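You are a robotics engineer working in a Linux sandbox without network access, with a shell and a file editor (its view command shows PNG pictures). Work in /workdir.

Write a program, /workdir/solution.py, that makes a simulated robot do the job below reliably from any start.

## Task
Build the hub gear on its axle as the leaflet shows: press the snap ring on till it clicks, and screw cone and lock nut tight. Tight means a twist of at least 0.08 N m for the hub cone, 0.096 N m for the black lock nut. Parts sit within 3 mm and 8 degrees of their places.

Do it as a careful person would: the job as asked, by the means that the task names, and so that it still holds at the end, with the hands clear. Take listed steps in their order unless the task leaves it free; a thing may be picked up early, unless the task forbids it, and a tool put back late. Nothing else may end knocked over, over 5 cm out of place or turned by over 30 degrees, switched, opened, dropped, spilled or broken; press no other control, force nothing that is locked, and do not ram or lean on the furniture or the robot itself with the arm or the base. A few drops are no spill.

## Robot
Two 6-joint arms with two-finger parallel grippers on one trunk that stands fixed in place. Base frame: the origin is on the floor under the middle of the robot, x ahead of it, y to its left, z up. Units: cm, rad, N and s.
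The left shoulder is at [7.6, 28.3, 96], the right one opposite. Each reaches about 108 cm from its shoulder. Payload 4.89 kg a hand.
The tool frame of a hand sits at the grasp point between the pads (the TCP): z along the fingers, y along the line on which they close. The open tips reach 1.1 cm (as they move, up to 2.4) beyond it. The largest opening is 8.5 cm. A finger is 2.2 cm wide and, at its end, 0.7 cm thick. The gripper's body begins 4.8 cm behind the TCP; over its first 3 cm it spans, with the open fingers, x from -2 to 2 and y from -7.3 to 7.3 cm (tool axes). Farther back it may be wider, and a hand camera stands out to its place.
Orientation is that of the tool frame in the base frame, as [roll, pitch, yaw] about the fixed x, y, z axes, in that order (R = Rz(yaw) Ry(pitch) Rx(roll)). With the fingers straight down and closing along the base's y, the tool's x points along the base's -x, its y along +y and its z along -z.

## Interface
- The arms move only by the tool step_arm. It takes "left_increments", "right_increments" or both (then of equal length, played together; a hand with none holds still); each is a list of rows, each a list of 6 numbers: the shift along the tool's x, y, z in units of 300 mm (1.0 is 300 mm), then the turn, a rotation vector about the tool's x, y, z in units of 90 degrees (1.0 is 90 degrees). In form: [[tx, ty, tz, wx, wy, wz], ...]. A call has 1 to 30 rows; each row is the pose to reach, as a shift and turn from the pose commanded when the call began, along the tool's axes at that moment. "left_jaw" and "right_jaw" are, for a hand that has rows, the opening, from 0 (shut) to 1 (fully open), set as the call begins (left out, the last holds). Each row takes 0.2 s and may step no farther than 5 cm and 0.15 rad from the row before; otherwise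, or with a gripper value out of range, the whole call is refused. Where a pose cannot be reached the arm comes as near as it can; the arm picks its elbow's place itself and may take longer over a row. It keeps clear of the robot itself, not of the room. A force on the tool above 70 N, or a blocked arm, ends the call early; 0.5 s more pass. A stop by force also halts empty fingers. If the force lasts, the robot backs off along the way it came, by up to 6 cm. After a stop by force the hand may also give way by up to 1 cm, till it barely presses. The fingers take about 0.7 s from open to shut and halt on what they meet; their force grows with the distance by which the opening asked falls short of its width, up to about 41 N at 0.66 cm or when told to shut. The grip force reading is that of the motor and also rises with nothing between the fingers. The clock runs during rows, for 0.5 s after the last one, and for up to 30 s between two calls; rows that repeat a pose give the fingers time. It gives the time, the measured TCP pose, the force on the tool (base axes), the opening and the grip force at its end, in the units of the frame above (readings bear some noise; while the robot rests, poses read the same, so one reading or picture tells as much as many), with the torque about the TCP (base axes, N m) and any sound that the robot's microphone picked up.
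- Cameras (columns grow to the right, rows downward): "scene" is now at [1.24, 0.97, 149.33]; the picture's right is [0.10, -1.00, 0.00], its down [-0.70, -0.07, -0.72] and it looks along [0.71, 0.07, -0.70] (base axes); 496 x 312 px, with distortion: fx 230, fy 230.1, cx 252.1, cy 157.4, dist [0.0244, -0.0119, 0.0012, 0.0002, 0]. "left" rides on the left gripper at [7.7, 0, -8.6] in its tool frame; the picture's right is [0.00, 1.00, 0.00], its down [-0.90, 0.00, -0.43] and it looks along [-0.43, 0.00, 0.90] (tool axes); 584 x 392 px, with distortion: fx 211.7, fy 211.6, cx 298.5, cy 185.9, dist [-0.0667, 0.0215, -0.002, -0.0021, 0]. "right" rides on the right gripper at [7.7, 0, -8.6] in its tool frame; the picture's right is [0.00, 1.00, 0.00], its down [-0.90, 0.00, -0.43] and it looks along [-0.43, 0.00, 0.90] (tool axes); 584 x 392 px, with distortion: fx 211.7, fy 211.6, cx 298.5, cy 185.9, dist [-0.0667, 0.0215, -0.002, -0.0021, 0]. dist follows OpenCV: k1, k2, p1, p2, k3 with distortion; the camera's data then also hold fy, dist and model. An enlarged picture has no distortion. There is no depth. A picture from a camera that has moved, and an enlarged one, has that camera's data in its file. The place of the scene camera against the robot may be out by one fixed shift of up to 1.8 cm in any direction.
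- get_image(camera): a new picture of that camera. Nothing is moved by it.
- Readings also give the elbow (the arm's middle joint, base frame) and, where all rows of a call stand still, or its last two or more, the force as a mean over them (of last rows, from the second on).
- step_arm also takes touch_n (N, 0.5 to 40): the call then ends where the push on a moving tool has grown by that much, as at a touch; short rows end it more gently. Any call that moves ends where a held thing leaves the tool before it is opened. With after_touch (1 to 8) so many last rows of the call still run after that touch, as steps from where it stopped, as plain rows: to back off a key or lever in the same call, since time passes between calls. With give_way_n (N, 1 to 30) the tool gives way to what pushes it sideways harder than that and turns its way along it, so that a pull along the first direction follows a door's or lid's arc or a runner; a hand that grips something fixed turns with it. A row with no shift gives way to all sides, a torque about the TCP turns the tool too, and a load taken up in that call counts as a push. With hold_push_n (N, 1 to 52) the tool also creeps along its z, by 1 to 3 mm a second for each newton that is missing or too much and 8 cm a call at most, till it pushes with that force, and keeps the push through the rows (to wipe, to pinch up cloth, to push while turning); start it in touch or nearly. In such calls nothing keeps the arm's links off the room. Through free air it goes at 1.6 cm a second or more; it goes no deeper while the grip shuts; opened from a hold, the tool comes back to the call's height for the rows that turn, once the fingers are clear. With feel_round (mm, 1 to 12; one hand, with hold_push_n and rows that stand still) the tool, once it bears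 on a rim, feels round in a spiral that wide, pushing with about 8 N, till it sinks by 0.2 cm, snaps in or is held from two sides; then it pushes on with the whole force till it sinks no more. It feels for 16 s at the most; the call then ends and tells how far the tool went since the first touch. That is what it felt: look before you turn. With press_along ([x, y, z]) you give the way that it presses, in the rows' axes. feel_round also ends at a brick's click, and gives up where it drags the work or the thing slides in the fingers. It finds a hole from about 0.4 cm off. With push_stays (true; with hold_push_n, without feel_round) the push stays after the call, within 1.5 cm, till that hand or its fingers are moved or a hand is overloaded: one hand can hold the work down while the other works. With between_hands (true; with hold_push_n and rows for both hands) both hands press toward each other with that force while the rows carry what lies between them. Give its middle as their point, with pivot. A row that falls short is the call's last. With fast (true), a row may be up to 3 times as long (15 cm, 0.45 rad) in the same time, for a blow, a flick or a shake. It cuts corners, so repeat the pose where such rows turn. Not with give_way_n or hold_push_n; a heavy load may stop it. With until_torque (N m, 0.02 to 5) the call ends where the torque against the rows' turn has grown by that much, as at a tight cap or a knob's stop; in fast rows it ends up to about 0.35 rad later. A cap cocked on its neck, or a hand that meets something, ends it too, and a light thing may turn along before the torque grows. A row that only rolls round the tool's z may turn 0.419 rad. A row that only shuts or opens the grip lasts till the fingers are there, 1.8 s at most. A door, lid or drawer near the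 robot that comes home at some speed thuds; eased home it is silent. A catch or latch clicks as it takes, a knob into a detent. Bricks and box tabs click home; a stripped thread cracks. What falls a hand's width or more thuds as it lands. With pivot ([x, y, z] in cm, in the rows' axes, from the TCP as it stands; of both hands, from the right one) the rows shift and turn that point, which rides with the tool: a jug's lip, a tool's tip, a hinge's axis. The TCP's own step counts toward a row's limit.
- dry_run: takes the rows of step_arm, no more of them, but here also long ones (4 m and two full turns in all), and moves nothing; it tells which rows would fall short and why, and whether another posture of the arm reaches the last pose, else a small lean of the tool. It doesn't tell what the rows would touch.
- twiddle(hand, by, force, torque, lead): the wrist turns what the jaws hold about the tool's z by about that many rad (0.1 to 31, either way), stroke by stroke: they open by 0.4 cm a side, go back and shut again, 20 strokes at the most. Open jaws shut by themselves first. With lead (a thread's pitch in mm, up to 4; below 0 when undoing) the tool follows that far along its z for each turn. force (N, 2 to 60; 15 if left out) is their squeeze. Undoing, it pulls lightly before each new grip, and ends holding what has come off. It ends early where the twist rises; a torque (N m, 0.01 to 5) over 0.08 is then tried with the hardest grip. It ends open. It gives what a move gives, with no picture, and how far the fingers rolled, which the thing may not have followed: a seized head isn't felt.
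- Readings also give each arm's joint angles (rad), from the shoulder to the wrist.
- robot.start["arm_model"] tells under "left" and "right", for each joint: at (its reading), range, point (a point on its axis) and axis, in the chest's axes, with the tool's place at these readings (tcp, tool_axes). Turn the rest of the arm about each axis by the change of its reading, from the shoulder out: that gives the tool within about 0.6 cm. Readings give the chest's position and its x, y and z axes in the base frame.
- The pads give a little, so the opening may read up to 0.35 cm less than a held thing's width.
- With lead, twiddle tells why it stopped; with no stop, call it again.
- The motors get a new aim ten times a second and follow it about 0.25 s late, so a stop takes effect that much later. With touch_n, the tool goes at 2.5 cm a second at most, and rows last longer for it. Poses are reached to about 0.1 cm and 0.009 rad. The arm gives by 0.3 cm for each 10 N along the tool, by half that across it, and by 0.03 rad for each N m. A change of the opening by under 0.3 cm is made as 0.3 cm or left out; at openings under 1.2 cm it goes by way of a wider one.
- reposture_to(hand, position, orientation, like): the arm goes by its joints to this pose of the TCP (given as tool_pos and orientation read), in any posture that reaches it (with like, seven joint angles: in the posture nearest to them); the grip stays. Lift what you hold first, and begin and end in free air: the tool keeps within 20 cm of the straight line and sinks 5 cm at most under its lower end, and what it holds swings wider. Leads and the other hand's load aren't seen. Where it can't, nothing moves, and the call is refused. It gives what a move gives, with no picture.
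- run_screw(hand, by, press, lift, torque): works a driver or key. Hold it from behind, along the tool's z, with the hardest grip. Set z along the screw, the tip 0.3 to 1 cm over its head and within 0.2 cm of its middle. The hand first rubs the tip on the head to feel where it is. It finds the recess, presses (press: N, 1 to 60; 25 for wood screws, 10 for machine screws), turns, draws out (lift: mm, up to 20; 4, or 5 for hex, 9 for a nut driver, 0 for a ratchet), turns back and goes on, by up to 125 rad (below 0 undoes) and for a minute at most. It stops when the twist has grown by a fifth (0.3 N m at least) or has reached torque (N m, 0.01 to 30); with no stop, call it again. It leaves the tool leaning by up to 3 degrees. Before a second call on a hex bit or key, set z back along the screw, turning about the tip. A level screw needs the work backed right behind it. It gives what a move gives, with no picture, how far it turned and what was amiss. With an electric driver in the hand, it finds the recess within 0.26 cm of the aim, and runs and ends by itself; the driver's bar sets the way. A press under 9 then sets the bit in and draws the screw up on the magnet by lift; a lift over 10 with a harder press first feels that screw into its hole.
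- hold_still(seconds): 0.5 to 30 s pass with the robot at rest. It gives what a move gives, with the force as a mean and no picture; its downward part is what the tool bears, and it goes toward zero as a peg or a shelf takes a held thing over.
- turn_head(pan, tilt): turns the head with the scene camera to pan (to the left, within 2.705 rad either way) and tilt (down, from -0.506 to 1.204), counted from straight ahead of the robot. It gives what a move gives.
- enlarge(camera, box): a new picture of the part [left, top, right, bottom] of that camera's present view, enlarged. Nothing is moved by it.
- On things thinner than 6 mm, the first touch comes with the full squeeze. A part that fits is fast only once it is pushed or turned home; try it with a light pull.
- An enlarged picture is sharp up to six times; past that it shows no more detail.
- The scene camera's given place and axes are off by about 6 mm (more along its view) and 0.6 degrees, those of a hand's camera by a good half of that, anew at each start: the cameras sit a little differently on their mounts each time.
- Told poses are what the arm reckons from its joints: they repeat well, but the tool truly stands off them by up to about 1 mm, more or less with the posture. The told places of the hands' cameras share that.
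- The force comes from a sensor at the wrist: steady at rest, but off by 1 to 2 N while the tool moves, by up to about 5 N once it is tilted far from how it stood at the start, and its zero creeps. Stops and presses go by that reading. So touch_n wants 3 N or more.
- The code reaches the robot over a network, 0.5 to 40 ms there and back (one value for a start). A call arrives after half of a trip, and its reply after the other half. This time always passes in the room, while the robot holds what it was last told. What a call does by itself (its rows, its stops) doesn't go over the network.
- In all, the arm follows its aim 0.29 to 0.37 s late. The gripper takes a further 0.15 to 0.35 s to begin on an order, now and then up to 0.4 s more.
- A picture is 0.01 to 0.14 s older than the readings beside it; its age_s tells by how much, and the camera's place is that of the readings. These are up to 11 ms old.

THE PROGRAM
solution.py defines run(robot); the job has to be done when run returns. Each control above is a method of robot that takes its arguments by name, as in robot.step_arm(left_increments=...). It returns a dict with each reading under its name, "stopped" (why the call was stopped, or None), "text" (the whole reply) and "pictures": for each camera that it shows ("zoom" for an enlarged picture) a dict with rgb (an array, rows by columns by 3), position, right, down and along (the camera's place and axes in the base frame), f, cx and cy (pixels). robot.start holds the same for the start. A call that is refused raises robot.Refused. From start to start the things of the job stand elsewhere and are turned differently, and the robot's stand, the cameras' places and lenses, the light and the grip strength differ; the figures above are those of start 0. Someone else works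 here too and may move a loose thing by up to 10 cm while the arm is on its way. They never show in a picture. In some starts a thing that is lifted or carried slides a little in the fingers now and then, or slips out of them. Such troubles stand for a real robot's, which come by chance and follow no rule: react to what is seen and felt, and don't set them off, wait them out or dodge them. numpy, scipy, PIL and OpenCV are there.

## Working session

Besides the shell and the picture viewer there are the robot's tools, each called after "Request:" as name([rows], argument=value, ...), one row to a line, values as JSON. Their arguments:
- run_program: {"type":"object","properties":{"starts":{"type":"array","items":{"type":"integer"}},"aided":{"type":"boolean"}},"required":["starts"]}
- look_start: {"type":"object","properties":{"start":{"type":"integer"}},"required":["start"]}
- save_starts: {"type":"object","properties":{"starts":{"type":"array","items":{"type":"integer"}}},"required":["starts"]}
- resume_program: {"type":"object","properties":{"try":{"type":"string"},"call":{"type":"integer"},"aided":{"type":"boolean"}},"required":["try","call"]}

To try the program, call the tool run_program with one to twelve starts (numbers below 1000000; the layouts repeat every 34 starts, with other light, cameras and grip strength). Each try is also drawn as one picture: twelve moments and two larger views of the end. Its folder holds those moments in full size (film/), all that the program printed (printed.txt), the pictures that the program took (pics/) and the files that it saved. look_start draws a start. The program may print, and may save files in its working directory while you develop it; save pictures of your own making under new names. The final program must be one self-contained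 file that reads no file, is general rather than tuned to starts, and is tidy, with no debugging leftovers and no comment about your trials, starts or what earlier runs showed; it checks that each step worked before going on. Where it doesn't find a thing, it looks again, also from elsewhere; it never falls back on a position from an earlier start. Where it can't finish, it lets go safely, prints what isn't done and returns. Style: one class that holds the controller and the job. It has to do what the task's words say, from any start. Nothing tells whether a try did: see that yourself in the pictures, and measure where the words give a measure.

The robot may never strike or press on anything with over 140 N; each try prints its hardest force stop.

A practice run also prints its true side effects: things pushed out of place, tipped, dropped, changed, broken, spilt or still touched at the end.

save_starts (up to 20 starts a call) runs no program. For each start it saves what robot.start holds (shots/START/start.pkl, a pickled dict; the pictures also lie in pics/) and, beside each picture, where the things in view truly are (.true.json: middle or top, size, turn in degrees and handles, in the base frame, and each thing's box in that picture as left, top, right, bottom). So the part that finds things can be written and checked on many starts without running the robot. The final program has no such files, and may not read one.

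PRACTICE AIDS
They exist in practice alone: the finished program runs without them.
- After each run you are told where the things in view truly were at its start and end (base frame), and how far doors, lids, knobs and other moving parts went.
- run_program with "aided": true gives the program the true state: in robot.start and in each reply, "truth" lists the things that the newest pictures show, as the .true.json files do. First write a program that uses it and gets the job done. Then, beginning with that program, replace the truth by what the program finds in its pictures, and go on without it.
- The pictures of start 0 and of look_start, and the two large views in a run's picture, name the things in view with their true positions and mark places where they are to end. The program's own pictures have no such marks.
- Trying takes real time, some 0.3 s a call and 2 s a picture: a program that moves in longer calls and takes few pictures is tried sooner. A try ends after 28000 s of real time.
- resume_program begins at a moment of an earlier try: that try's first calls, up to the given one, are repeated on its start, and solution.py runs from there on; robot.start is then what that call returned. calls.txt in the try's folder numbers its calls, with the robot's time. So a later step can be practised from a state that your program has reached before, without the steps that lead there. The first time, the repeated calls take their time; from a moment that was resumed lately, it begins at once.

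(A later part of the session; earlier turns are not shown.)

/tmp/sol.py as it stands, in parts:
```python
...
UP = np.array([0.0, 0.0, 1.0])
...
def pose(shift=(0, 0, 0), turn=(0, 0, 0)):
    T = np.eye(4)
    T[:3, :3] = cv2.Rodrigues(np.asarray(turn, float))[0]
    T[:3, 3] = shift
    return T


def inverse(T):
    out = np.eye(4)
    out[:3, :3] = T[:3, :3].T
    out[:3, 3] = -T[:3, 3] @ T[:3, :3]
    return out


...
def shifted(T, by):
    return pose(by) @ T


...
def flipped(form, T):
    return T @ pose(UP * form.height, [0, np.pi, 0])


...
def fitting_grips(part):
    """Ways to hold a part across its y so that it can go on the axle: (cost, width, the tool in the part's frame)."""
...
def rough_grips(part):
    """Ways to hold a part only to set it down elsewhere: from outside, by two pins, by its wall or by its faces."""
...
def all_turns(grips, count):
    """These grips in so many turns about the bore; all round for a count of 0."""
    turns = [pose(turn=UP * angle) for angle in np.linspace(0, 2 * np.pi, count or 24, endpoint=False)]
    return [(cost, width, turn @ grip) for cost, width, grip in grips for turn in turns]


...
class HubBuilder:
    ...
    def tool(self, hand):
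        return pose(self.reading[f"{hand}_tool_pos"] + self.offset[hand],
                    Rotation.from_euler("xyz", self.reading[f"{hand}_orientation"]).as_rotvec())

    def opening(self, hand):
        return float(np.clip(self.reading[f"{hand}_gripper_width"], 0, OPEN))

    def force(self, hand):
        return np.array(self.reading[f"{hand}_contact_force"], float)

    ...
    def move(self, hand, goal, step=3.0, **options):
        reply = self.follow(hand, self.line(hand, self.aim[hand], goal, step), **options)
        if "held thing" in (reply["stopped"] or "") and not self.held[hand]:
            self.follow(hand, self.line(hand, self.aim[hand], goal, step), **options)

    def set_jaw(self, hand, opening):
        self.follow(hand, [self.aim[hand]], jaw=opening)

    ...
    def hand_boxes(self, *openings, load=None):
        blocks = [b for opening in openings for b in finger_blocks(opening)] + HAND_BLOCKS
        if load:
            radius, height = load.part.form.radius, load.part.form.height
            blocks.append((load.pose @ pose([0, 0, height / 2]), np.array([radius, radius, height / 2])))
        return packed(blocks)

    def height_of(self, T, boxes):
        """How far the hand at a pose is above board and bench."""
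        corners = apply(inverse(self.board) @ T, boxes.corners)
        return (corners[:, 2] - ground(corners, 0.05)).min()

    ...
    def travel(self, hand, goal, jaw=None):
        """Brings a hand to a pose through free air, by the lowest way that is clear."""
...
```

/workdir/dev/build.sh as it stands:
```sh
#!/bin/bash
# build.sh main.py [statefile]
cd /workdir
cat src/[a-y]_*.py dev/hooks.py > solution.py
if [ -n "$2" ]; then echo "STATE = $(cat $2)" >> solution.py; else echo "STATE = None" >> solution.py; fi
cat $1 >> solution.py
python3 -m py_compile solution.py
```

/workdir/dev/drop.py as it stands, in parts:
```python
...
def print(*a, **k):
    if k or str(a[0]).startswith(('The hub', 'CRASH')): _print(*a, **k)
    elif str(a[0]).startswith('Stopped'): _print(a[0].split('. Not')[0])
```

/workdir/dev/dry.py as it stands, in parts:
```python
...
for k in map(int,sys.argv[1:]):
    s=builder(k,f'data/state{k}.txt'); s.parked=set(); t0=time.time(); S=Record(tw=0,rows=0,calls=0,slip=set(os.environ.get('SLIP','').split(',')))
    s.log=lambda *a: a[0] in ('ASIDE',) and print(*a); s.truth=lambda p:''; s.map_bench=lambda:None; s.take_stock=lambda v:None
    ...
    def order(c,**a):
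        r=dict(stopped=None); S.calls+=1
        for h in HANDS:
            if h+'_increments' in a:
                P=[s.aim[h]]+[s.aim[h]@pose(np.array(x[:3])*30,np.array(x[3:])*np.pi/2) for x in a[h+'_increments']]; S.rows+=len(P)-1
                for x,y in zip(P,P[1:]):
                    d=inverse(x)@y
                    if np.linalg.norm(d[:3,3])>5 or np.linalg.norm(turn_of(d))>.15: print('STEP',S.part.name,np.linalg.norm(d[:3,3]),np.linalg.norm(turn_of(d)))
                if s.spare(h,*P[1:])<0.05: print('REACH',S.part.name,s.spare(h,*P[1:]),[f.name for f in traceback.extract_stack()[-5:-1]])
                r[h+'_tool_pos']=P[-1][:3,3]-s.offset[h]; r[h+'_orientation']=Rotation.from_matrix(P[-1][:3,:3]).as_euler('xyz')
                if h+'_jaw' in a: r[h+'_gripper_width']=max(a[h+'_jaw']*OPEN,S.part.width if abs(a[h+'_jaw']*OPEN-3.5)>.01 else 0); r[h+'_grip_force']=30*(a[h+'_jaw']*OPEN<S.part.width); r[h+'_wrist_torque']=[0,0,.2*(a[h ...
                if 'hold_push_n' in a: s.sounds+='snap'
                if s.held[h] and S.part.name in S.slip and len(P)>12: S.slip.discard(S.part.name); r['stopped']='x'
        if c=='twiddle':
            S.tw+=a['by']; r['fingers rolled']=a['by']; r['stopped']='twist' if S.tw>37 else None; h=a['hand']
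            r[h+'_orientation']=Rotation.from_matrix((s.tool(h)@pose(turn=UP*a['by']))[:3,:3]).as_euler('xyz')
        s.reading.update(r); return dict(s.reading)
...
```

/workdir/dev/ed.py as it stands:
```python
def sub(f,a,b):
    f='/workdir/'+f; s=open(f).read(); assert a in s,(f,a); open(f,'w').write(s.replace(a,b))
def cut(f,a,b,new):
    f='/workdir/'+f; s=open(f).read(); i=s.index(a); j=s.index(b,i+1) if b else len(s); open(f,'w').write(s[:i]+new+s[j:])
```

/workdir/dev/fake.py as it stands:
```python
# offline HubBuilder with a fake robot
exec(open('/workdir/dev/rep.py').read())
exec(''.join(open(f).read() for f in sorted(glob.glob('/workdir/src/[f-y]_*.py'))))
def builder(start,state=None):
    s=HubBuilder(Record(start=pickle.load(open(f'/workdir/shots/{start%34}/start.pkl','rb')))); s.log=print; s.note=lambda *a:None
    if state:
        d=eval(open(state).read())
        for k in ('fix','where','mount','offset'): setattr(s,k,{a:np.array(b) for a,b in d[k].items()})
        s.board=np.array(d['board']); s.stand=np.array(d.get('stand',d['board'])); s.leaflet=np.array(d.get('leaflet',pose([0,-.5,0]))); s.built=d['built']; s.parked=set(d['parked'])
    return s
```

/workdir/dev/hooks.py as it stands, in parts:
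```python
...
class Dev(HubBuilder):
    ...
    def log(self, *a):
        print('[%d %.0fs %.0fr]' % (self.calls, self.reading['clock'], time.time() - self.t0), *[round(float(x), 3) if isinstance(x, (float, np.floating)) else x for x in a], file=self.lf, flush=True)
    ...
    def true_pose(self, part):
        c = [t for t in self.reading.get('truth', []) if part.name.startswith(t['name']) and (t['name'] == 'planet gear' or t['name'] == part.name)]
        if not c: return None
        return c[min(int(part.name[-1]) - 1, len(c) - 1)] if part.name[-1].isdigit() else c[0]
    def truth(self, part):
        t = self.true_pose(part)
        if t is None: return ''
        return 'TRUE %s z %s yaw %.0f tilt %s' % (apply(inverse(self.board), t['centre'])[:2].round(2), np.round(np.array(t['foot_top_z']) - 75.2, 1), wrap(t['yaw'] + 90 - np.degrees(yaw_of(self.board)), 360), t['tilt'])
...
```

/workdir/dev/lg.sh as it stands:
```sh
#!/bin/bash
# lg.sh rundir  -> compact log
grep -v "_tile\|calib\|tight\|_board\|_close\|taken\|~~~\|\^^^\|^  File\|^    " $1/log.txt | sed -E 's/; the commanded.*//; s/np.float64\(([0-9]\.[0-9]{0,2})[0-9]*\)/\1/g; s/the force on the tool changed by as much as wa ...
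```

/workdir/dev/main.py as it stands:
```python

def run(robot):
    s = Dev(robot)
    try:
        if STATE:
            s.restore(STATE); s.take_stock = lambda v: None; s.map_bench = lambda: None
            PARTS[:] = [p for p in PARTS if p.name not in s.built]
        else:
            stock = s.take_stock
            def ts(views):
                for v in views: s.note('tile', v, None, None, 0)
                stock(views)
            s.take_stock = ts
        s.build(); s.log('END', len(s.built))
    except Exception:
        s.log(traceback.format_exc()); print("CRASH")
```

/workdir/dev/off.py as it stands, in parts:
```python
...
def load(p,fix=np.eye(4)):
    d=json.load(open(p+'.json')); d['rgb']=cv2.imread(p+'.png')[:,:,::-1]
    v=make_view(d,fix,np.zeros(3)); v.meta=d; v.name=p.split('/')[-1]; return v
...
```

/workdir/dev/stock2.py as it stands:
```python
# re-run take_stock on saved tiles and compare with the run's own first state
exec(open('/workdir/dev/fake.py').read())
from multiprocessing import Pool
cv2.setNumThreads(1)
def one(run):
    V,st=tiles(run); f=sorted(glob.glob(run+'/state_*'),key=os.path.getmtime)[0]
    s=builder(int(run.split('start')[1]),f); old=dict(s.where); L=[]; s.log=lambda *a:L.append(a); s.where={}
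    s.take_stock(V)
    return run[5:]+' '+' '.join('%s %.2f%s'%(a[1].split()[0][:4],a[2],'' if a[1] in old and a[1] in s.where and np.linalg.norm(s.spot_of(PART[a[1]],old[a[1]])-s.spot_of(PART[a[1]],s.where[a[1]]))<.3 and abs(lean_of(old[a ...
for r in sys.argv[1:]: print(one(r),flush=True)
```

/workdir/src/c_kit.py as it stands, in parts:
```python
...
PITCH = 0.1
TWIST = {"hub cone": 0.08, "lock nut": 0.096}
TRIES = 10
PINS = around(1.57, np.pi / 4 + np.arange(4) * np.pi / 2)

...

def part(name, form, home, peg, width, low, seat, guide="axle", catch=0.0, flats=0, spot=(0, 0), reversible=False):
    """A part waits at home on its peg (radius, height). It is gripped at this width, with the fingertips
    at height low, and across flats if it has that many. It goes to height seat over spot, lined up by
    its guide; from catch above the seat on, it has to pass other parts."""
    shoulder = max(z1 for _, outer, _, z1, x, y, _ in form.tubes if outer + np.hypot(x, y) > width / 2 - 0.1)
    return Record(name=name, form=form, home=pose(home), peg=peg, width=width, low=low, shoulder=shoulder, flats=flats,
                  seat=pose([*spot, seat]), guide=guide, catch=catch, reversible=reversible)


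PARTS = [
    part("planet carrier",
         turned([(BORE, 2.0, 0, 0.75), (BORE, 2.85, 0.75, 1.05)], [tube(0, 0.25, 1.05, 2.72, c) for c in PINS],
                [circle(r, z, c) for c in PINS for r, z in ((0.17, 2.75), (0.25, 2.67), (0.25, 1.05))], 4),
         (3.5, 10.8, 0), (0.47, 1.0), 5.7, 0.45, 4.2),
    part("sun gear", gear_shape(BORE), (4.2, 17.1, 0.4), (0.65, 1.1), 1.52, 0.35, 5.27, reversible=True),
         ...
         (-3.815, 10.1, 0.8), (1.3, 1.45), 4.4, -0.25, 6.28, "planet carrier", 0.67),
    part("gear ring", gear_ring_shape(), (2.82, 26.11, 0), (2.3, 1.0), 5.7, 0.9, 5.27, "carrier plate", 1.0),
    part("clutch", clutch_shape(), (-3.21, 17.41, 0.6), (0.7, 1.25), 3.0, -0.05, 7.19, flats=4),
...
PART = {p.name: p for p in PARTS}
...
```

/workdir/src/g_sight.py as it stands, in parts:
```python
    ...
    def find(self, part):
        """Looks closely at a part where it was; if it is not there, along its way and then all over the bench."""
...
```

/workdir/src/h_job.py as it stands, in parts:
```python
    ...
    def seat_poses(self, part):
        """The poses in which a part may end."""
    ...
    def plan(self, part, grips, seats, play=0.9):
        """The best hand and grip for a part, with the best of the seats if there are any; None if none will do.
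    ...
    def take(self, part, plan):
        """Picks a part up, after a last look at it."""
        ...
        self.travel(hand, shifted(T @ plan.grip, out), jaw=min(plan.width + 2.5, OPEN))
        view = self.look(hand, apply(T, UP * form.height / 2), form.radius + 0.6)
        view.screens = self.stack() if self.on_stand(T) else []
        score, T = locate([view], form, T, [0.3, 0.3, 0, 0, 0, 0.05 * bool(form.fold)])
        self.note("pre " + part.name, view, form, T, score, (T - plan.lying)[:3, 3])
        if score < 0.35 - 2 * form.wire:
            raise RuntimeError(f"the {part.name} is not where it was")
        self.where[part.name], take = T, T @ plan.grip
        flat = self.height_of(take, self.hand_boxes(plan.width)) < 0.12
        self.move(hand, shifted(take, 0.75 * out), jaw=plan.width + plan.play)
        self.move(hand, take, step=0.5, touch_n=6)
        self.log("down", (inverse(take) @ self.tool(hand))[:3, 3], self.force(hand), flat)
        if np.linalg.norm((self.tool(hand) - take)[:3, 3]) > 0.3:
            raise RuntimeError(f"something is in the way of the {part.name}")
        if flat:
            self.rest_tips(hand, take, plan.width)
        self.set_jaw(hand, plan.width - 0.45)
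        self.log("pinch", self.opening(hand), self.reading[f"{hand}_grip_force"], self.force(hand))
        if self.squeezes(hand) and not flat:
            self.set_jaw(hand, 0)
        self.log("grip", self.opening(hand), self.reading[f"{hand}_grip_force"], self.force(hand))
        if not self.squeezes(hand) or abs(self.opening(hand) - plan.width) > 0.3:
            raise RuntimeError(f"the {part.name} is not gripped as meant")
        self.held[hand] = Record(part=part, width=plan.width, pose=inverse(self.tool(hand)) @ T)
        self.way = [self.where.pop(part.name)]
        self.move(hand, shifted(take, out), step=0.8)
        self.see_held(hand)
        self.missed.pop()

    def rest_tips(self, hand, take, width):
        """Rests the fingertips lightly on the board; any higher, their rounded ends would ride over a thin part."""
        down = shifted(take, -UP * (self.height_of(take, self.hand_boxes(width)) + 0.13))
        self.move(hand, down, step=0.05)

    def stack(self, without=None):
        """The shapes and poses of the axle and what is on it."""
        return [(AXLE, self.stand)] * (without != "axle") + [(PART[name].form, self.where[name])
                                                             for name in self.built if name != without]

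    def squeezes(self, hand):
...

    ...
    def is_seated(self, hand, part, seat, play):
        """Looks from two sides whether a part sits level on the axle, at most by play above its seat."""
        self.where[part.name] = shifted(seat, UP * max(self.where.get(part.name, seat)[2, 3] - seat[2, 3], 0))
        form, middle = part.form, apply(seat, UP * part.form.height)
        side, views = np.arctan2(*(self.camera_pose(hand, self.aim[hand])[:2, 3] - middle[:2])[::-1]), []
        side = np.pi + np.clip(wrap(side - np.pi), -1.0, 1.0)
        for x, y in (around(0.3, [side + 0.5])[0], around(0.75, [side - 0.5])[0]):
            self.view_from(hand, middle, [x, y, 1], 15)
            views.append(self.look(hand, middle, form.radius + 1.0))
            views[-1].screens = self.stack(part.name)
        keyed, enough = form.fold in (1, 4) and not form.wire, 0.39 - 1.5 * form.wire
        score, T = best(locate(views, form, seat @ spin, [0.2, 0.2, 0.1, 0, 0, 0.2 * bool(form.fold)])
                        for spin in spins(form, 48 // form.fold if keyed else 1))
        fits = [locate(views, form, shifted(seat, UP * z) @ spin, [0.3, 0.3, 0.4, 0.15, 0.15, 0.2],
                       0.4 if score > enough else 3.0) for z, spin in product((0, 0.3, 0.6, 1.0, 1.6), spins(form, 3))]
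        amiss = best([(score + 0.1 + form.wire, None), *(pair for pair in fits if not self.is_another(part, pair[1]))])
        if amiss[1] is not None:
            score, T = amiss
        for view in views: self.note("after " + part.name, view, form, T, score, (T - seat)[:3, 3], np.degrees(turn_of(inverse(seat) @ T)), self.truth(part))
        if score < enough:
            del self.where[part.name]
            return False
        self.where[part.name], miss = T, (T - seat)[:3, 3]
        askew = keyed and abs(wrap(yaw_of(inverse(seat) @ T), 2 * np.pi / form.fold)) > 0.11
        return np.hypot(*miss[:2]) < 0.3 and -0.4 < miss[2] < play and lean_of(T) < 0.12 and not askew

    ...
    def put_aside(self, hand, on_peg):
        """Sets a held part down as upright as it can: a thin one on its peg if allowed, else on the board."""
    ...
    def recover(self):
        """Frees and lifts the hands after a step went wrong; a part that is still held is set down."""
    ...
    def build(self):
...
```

```bash
cd /workdir; export OMP_NUM_THREADS=1 OPENBLAS_NUM_THREADS=1; (python3 dev/stock2.py runs/023_start{36,40,42,44,45,46,48,50,51} > /tmp/s1.txt 2>&1 &); (python3 dev/stock2.py runs/023_start{52,53} runs/021_start{1,3,4,5,7,9,13,15} > /tmp/s2.txt 2>&1 &); sleep 5; for k in 44 48; do dev/lg.sh runs/023_start$k | sed -n '/STATE hub cone/,/STATE lock washer/p' | uniq -f2 | cut -c1-140; done | head -90
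```

```text
497 STATE hub cone
504 160_find_hub_cone 0.70 [-2.32 -27.18 -0.07] 0.0
504 PLAN hub cone right lean 16 cost 2.1 gap 0.33 drop 0.0 spare 1.9
506 163_pre_hub_cone 0.76 [-0.01 -0.01 0. ]
508 down [-0.01 0.00 -0.02] [-2.3 1.2 -0.3] False
509 pinch 1.6 27.7 [-1.8 1.5 -0.4]
510 grip 1.6 47.5 [-1.7 1.4 -0.4]
512 164_held_hub_cone 0.67 [0.00 -0.02 0.03] [-0.08 0.08 0.01] TRUE [-2.27 -27.14] z [3.5 4.9] yaw 105 tilt 0
513 DROP hub cone [-1.76 -19.88 6.62]
516 fell TRUE [-1.81 -16.24] z [0. 1.3] yaw 35 tilt 180
516 TROUBLE it slipped out of the fingers 
524 165_find_hub_cone 0.0 [-3.53 -28.71 -0.69] 27.4
536 candidates [(0.84, [-1.9, -16.3]), (0.49, [-4.2, -3.6]), (0.15, [-2.6, -0.8]), (0.44, [11.7, -13.5]), (0.0, [-11.3, -23.0])]
542 168_find_hub_cone 0.59 [-1.83 -16.29 1.36 ] 180.0
542 PLAN hub cone right lean 135 cost 12.8 gap 0.21
545 171_pre_hub_cone 0.31 [0.05 0.01 0. ]
545 TROUBLE the hub cone is not where it was 
552 172_stand 0.63 [0.01 -0.00 0. ] 0.38
559 174_find_hub_cone 0.61 [-1.81 -16.27 1.36] 180.0
559 PLAN hub cone right lean 135 cost 12.9 gap 0.22
562 177_pre_hub_cone 0.30 [0.01 -0.06 0. ]
562 TROUBLE the hub cone is not where it was 
570 178_stand 0.66 [0.02 -0.00 0. ] 0.38
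577 180_find_hub_cone 0.62 [-1.82 -16.30 1.37 ] 180.0
577 PLAN hub cone right lean 135 cost 12.9 gap 0.22
579 183_pre_hub_cone 0.39 [0.01 0.04 0. ]
581 down [-0.00 -0.09 0.00] [-0.1 2.8 -1.3] False
582 pinch 2.43 18.6 [0. 2.7 -1.2]
583 grip 2.43 45.6 [0. 2.5 -0.9]
585 184_held_hub_cone 0.55 [0.04 -0.07 0.02] [5.13 -1.34 4.87] TRUE [-1.71 -16.25] z [3.5 4.8] yaw 35 tilt 180
585 ASIDE [-8.54 0.48 1.09] 76.32 120.0
598 185_stand 0.63 [0.03 -0.00 0. ] 0.57
604 187_find_hub_cone 0.82 [-9.29 0.66 -0.04] 0.0
604 PLAN hub cone left lean 0 cost 0.1 gap 0.76 drop 0.0 spare 4.3
606 190_pre_hub_cone 0.68 [0.02 -0.00 0. ]
608 down [-0.03 0.00 -0.02] [0.1 0. 0.5] False
609 pinch 1.6 23.8 [0.1 -0.3 0.6]
610 grip 1.6 47.3 [0.3 -0.5 0.7]
612 191_held_hub_cone 0.78 [-0.01 0.01 0.00] [-0.24 0.86 0.03] TRUE [-9.25 0.68] z [3.4 4.7] yaw -179 tilt 0
614 192_held_hub_cone 0.71 [0.01 -0.00 0.01] [-0.03 0.01 0.64] TRUE [3.02 -0.2 ] z [14.5 15.8] yaw 180 tilt 1
615 193_guide_axle 0.72 [0.02 -0.02 0.00] 0.0
617 >> step_arm ["stopped in row 16 (left hand): touch
617 sunk 0.64 0.04 [2.95] [-0.01 0.00] [0.2 -0.1 1.1] TRUE [0.03 0.06] z [10.6 11.9] yaw 180 tilt 0
618 >> step_arm ["stopped in row 8 (left hand): touch
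618 pushed 0.64 [-0.00 0.00] [0.7 -0.2 1.4] TRUE [0.03 0.06] z [10.6 11.9] yaw 180 tilt 0
624 194_after_hub_cone 0.75 [-0.00 0.01 0.59] [-0.31 0.03 -0.81] TRUE [0.03 0.06] z [10.6 11.9] yaw 180 tilt 0
627 >> twiddle ['fingers rolled: 3.14', 'strokes: 2']
660 >> twiddle ['fingers rolled: 2.23', 'strokes: 3', 'stopped: the twist at the wrist rose to the torque asked for']
660 twiddled 36.79 0.59 [-0.05 0.02 -0.60] -0.28 [0.7 -0.3 0. ] 2.48
665 196_after_hub_cone 0.72 [0.01 -0.00 0.02] [-1.08 0.28 17.20] TRUE [0.03 0.06] z [10. 11.3] yaw -172 tilt 0
671 gripped 0.02 -0.02 1.6
674 step 0.02 0.12 [0.5 -0.2 0.5] 1.6
677 step 0.05 0.12 [0.6 -0.1 0.5] 1.6
680 step 0.07 0.13 [0.4 0. 0.7] 1.6
682 STATE lock washer
601 STATE hub cone
608 180_find_hub_cone 0.72 [-14.05 -27.44 -0.52] 55.69
608 PLAN hub cone left lean 37 cost 3.3 gap 0.34 drop 0.0 spare 11.6
612 183_pre_hub_cone 0.81 [0.00 -0.01 0. ]
614 down [0.02 0.01 -0.02 ] [0.2 -1. -0.1] False
615 pinch 1.59 19.9 [0.2 -1.1 -0.1]
616 grip 1.59 50.9 [0. -1.3 0.2]
618 184_held_hub_cone 0.74 [-0.00 0.00 -0.00] [-3.95 0.70 2.17] TRUE [-14.65 -26.96] z [1.6 4.9] yaw -119 tilt 55
619 DROP hub cone [-1.45 -8.60 11.89]
620 >> step_arm ['heard: thud']
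622 fell TRUE [-2.33 -5.38] z [0. 1.3] yaw -128 tilt 180
622 TROUBLE it slipped out of the fingers 
632 185_find_hub_cone 0.0 [-15.11 -26.84 -1.26] 0.0
658 candidates [(0.89, [-2.4, -5.4]), (0.35, [3.3, 3.1]), (0.26, [-4.1, -3.6]), (0.39, [11.2, -10.4]), (0.0, [-10.5, -28.6])]
664 188_find_hub_cone 0.57 [-2.33 -5.39 1.33] 180.0
664 PLAN hub cone right lean 150 cost 15.0 gap 0.02
669 191_pre_hub_cone 0.44 [0.00 0.04 0. ]
671 >> step_arm ["stopped in row 7 (right hand): touch
671 down [-0.52 0.00 -1.00] [-1.1 -1.7 2.1] True
671 TROUBLE something is in the way of the hub cone 
678 192_stand 0.64 [-0.01 0.04 0. ] -2.29
684 194_find_hub_cone 0.57 [-2.32 -5.38 1.36] 180.0
684 PLAN hub cone right lean 120 cost 15.2 gap 0.28
689 197_pre_hub_cone 0.59 [0.00 -0.03 0. ]
691 down [-0.02 0.00 -0.00] [-0.2 -0.9 -0.3] False
692 pinch 2.4 19.0 [-0.8 -3.4 1.6]
693 grip 2.4 48.4 [-0.3 -3.5 2.1]
695 198_held_hub_cone 0.65 [-0.07 -0.05 0.05] [-6.47 -0.84 5.76] TRUE [-2.32 -5.29] z [3.4 4.9] yaw -134 tilt 178
695 ASIDE [-10.5 -6.39 0.99] 69.33 130.0
708 199_stand 0.67 [-0.01 0.06 0. ] -2.40
714 201_find_hub_cone 0.81 [-10.80 -5.77 -0.06] 0.0
714 PLAN hub cone left lean 10 cost 1.3 gap 0.72 drop 0.0 spare 2.9
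716 204_pre_hub_cone 0.69 [0.00 -0.03 0. ]
718 down [-0.03 0.01 0.03] [-0.6 -0.6 0.9] False
719 pinch 1.59 25.0 [-0.4 -0.8 0.5]
```

```bash
cd /workdir; python3 - <<'E'
exec(open('dev/ed.py').read())
cut('src/h_job.py','''        flat = self.height_of(take, self.hand_boxes(plan.width)) < 0.12''','''        self.log("grip", self.opening''','''        self.move(hand, shifted(take, 0.75 * out), jaw=plan.width + plan.play)
        self.move(hand, take, step=0.5, touch_n=6)
        self.log("down", (inverse(take) @ self.tool(hand))[:3, 3], self.force(hand))
        if np.linalg.norm((self.tool(hand) - take)[:3, 3]) > 0.3:
            raise RuntimeError(f"something is in the way of the {part.name}")
        self.grip(hand, take, plan)
''')
cut('src/h_job.py','    def rest_tips','    def stack','''    def grip(self, hand, take, plan):
        """Shuts the fingers. On the bare board they are pressed down, or their rounded tips ride over a thin part."""
        height = self.height_of(take, self.hand_boxes(plan.width))
        if height > 0.12:
            self.set_jaw(hand, plan.width - 0.45)
            if self.squeezes(hand):
                self.set_jaw(hand, 0)
            return
        for depth in (0.13, 0.65, 0.35, 0.13):
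            self.move(hand, shifted(take, UP * 0.5), jaw=plan.width + plan.play)
            self.move(hand, shifted(take, -UP * (height + depth)), step=0.3)
            self.set_jaw(hand, plan.width - 0.45)
            self.log("pinch", depth, self.opening(hand), self.reading[f"{hand}_grip_force"], self.force(hand))
            self.move(hand, shifted(take, UP * 0.15), step=0.3)
            if self.squeezes(hand):
                return

''')
sub('src/h_job.py','''        keyed, enough = form.fold in (1, 4) and not form.wire, 0.39 - 1.5 * form.wire
''','''        keyed, enough = form.fold in (1, 4) and not form.wire, SEATED_MATCH.get(part.name, 0.38)
''')
sub('src/c_kit.py','TRIES = 10\n','''SEATED_MATCH = {"clutch spring": 0.3, "snap ring": 0.58}
TRIES = 10
''')
sub('dev/hooks.py',"c = [t for t in self.reading.get('truth', []) if part.name","c = [t for t in self.reading.get('truth', []) if t['name'] == 'black ' + part.name or part.name")
E
python3 - <<'E'
import pickle
print({round(pickle.load(open(f'/workdir/shots/{k}/start.pkl','rb'))['left_tool_pos'][0],2):k for k in range(20)})
E
cat /tmp/s1.txt /tmp/s2.txt
```

```text
{61.38: 0, 64.39: 1, 63.32: 2, 58.69: 3, 55.15: 4, 64.75: 5, 70.15: 6, 54.23: 7, 59.18: 8, 61.32: 9, 56.34: 10, 53.1: 11, 62.51: 12, 56.35: 13, 55.9: 14, 56.18: 15, 61.84: 16, 63.06: 17, 53.11: 18, 54.83: 19}
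```

```bash
cd /workdir; cat > dev/exp11.py <<'E'

class X(Dev):
    def turn_over(self, part):
        one_way = Record(**{**vars(part), "reversible": False})
        for n in range(5):
            try:
                self.missed, self.way = self.missed[-2:], []
                self.find(part); t = self.true_pose(part); self.log('TURN', n, self.truth(part))
                if t is None or t['tilt'] > 150: break
                T = self.where[part.name]
                if (T[2, 2] > 0) == (t['tilt'] < 90): self.where[part.name] = flipped(part.form, T)
                plan = self.plan(one_way, rough_grips(one_way), [])
                if not plan: self.log('NOPLAN'); break
                lying = plan.lying
                if not part.reversible:
                    F = flipped(part.form, np.eye(4)); plan.lying, plan.grip = plan.lying @ F, F @ plan.grip
                    self.take(part, plan); self.held[plan.hand].pose = self.held[plan.hand].pose @ F
                else: self.take(one_way, plan)
                self.put_aside(plan.hand, False)
            except RuntimeError as e:
                self.log('XTROUBLE', e)
                with suppress(RuntimeError): self.recover()
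        with suppress(RuntimeError): self.find(part)
    def shove(self, part):
        plan = self.plan(part, all_turns(fitting_grips(part), 0), []); h = plan.hand; T = plan.lying @ plan.grip
        self.travel(h, shifted(T, UP * 5), jaw=part.width + 0.9); self.move(h, shifted(T, UP * 0.05), step=0.5, touch_n=6)
        self.move(h, shifted(T, UP * 0.05) @ pose([0, 0.75, 0]), step=0.1); self.log('SHOVE', self.force(h))
        self.move(h, shifted(T, UP * 0.05) @ pose([0, 0.2, 0]), step=0.2); self.move(h, shifted(T, UP * 6))
        self.is_seated(h, part, self.seat_poses(part)[0], 0.3)
    def persist(self, step, part):
        k, n = self.k, part.name
        if step == self.mount_part:
            self.missed, self.way = [], []
            if k in {'snap ring': (1, 3, 4, 5, 7, 9), 'lock nut': (1, 3, 11, 13, 15, 17), 'clutch': (4, 13), 'gear ring': (5, 15)}.get(n, ()):
                self.turn_over(part)
            if n == 'lock washer' and k not in (1, 17):
                with suppress(RuntimeError):
                    plan = self.plan(part, all_turns(fitting_grips(part), 0), []); self.take(part, plan); self.put_aside(plan.hand, False); self.find(part)
        if step == self.press_snap_ring:
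            if k in (11, 13, 15, 17, 6, 14):
                try: self.shove(part)
                except Exception: self.log(traceback.format_exc()); self.recover()
            for again in range(2):
                try: return step(part, again)
                except RuntimeError as e: self.log('TROUBLE', e)
            return
        super().persist(step, part)

def run(robot):
    s = X(robot)
    s.k = {64.39: 1, 58.69: 3, 55.15: 4, 64.75: 5, 70.15: 6, 54.23: 7, 61.32: 9, 53.1: 11, 56.35: 13, 55.9: 14, 56.18: 15, 63.06: 17}.get(round(robot.start['left_tool_pos'][0], 2)); s.log('K', s.k)
    try:
        s.build(); s.log('END', len(s.built))
    except Exception:
        s.log(traceback.format_exc()); print("CRASH")
_print = print
def print(*a, **k):
    if k or str(a[0]).startswith(('The hub', 'CRASH')): _print(*a, **k)
    elif str(a[0]).startswith('Stopped'): _print(a[0].split('. Not')[0])
E
cat > dev/t.py <<'E'
exec(open('/workdir/dev/fake.py').read())
for k,names in ((1,('snap ring','lock nut')),(4,('snap ring','clutch')),(5,('gear ring','snap ring')),(11,('lock nut',))):
    s=builder(k,f'data/state{k}.txt'); s.travel=s.move=s.let_go=lambda *a,**k:None; W=dict(s.where)
    for n in names:
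        part=PART[n]; s.where={p.name:W[p.name] for p in PARTS[[p.name for p in PARTS].index(n):] if p.name in W}
        one=Record(**{**vars(part),'reversible':False}); s.where[n]=flipped(part.form,s.where[n])
        plan=s.plan(one,rough_grips(one),[]); print(k,n,plan and plan.width)
        if plan:
            s.held[plan.hand]=Record(part=one,width=plan.width,pose=inverse(plan.grip)); s.where.pop(n); s.reading[plan.hand+'_gripper_width']=plan.width
            s.put_aside(plan.hand,False); s.held[plan.hand]=None
E
timeout 500 python3 dev/t.py; cat /tmp/s1.txt /tmp/s2.txt
```

```text
PLAN snap ring left lean 135 cost 11.1 gap 0.39
1 snap ring 4.48
ASIDE [-10.5   -16.224   2.029] 64.99999999999997 109.99999999999999
PLAN lock nut left lean 135 cost 11.1 gap 0.25
1 lock nut 1.6
ASIDE [-8.54   0.483  0.927] 99.99999999999999 145.0
PLAN snap ring left lean 135 cost 11.1 gap 0.39
4 snap ring 4.48
ASIDE [-9.52  -6.397  2.029] 64.99999999999997 109.99999999999999
PLAN clutch left lean 135 cost 10.6 gap 0.19
4 clutch 3.0
ASIDE [-10.5   -17.207   1.315] 59.999999999999986 105.0
PLAN gear ring left lean 135 cost 10.0 gap 0.23
5 gear ring 5.7
ASIDE [-9.52  -4.431  2.333] 54.99999999999999 100.00000000000001
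PLAN snap ring left lean 135 cost 11.1 gap 0.39
5 snap ring 4.48
ASIDE [-10.5    -6.397   2.029] 64.99999999999997 109.99999999999999Traceback (most recent call last):
  File "/workdir/dev/t.py", line 3, in <module>
    s=builder(k,f'data/state{k}.txt'); s.travel=s.move=s.let_go=lambda *a,**k:None; W=dict(s.where)
  File "<string>", line 7, in builder
FileNotFoundError: [Errno 2] No such file or directory: 'data/state11.txt'
```

```bash
cd /workdir; pgrep -fa stock2; cat /tmp/s1.txt /tmp/s2.txt; dev/build.sh dev/exp11.py
```

```text
(no output)
```

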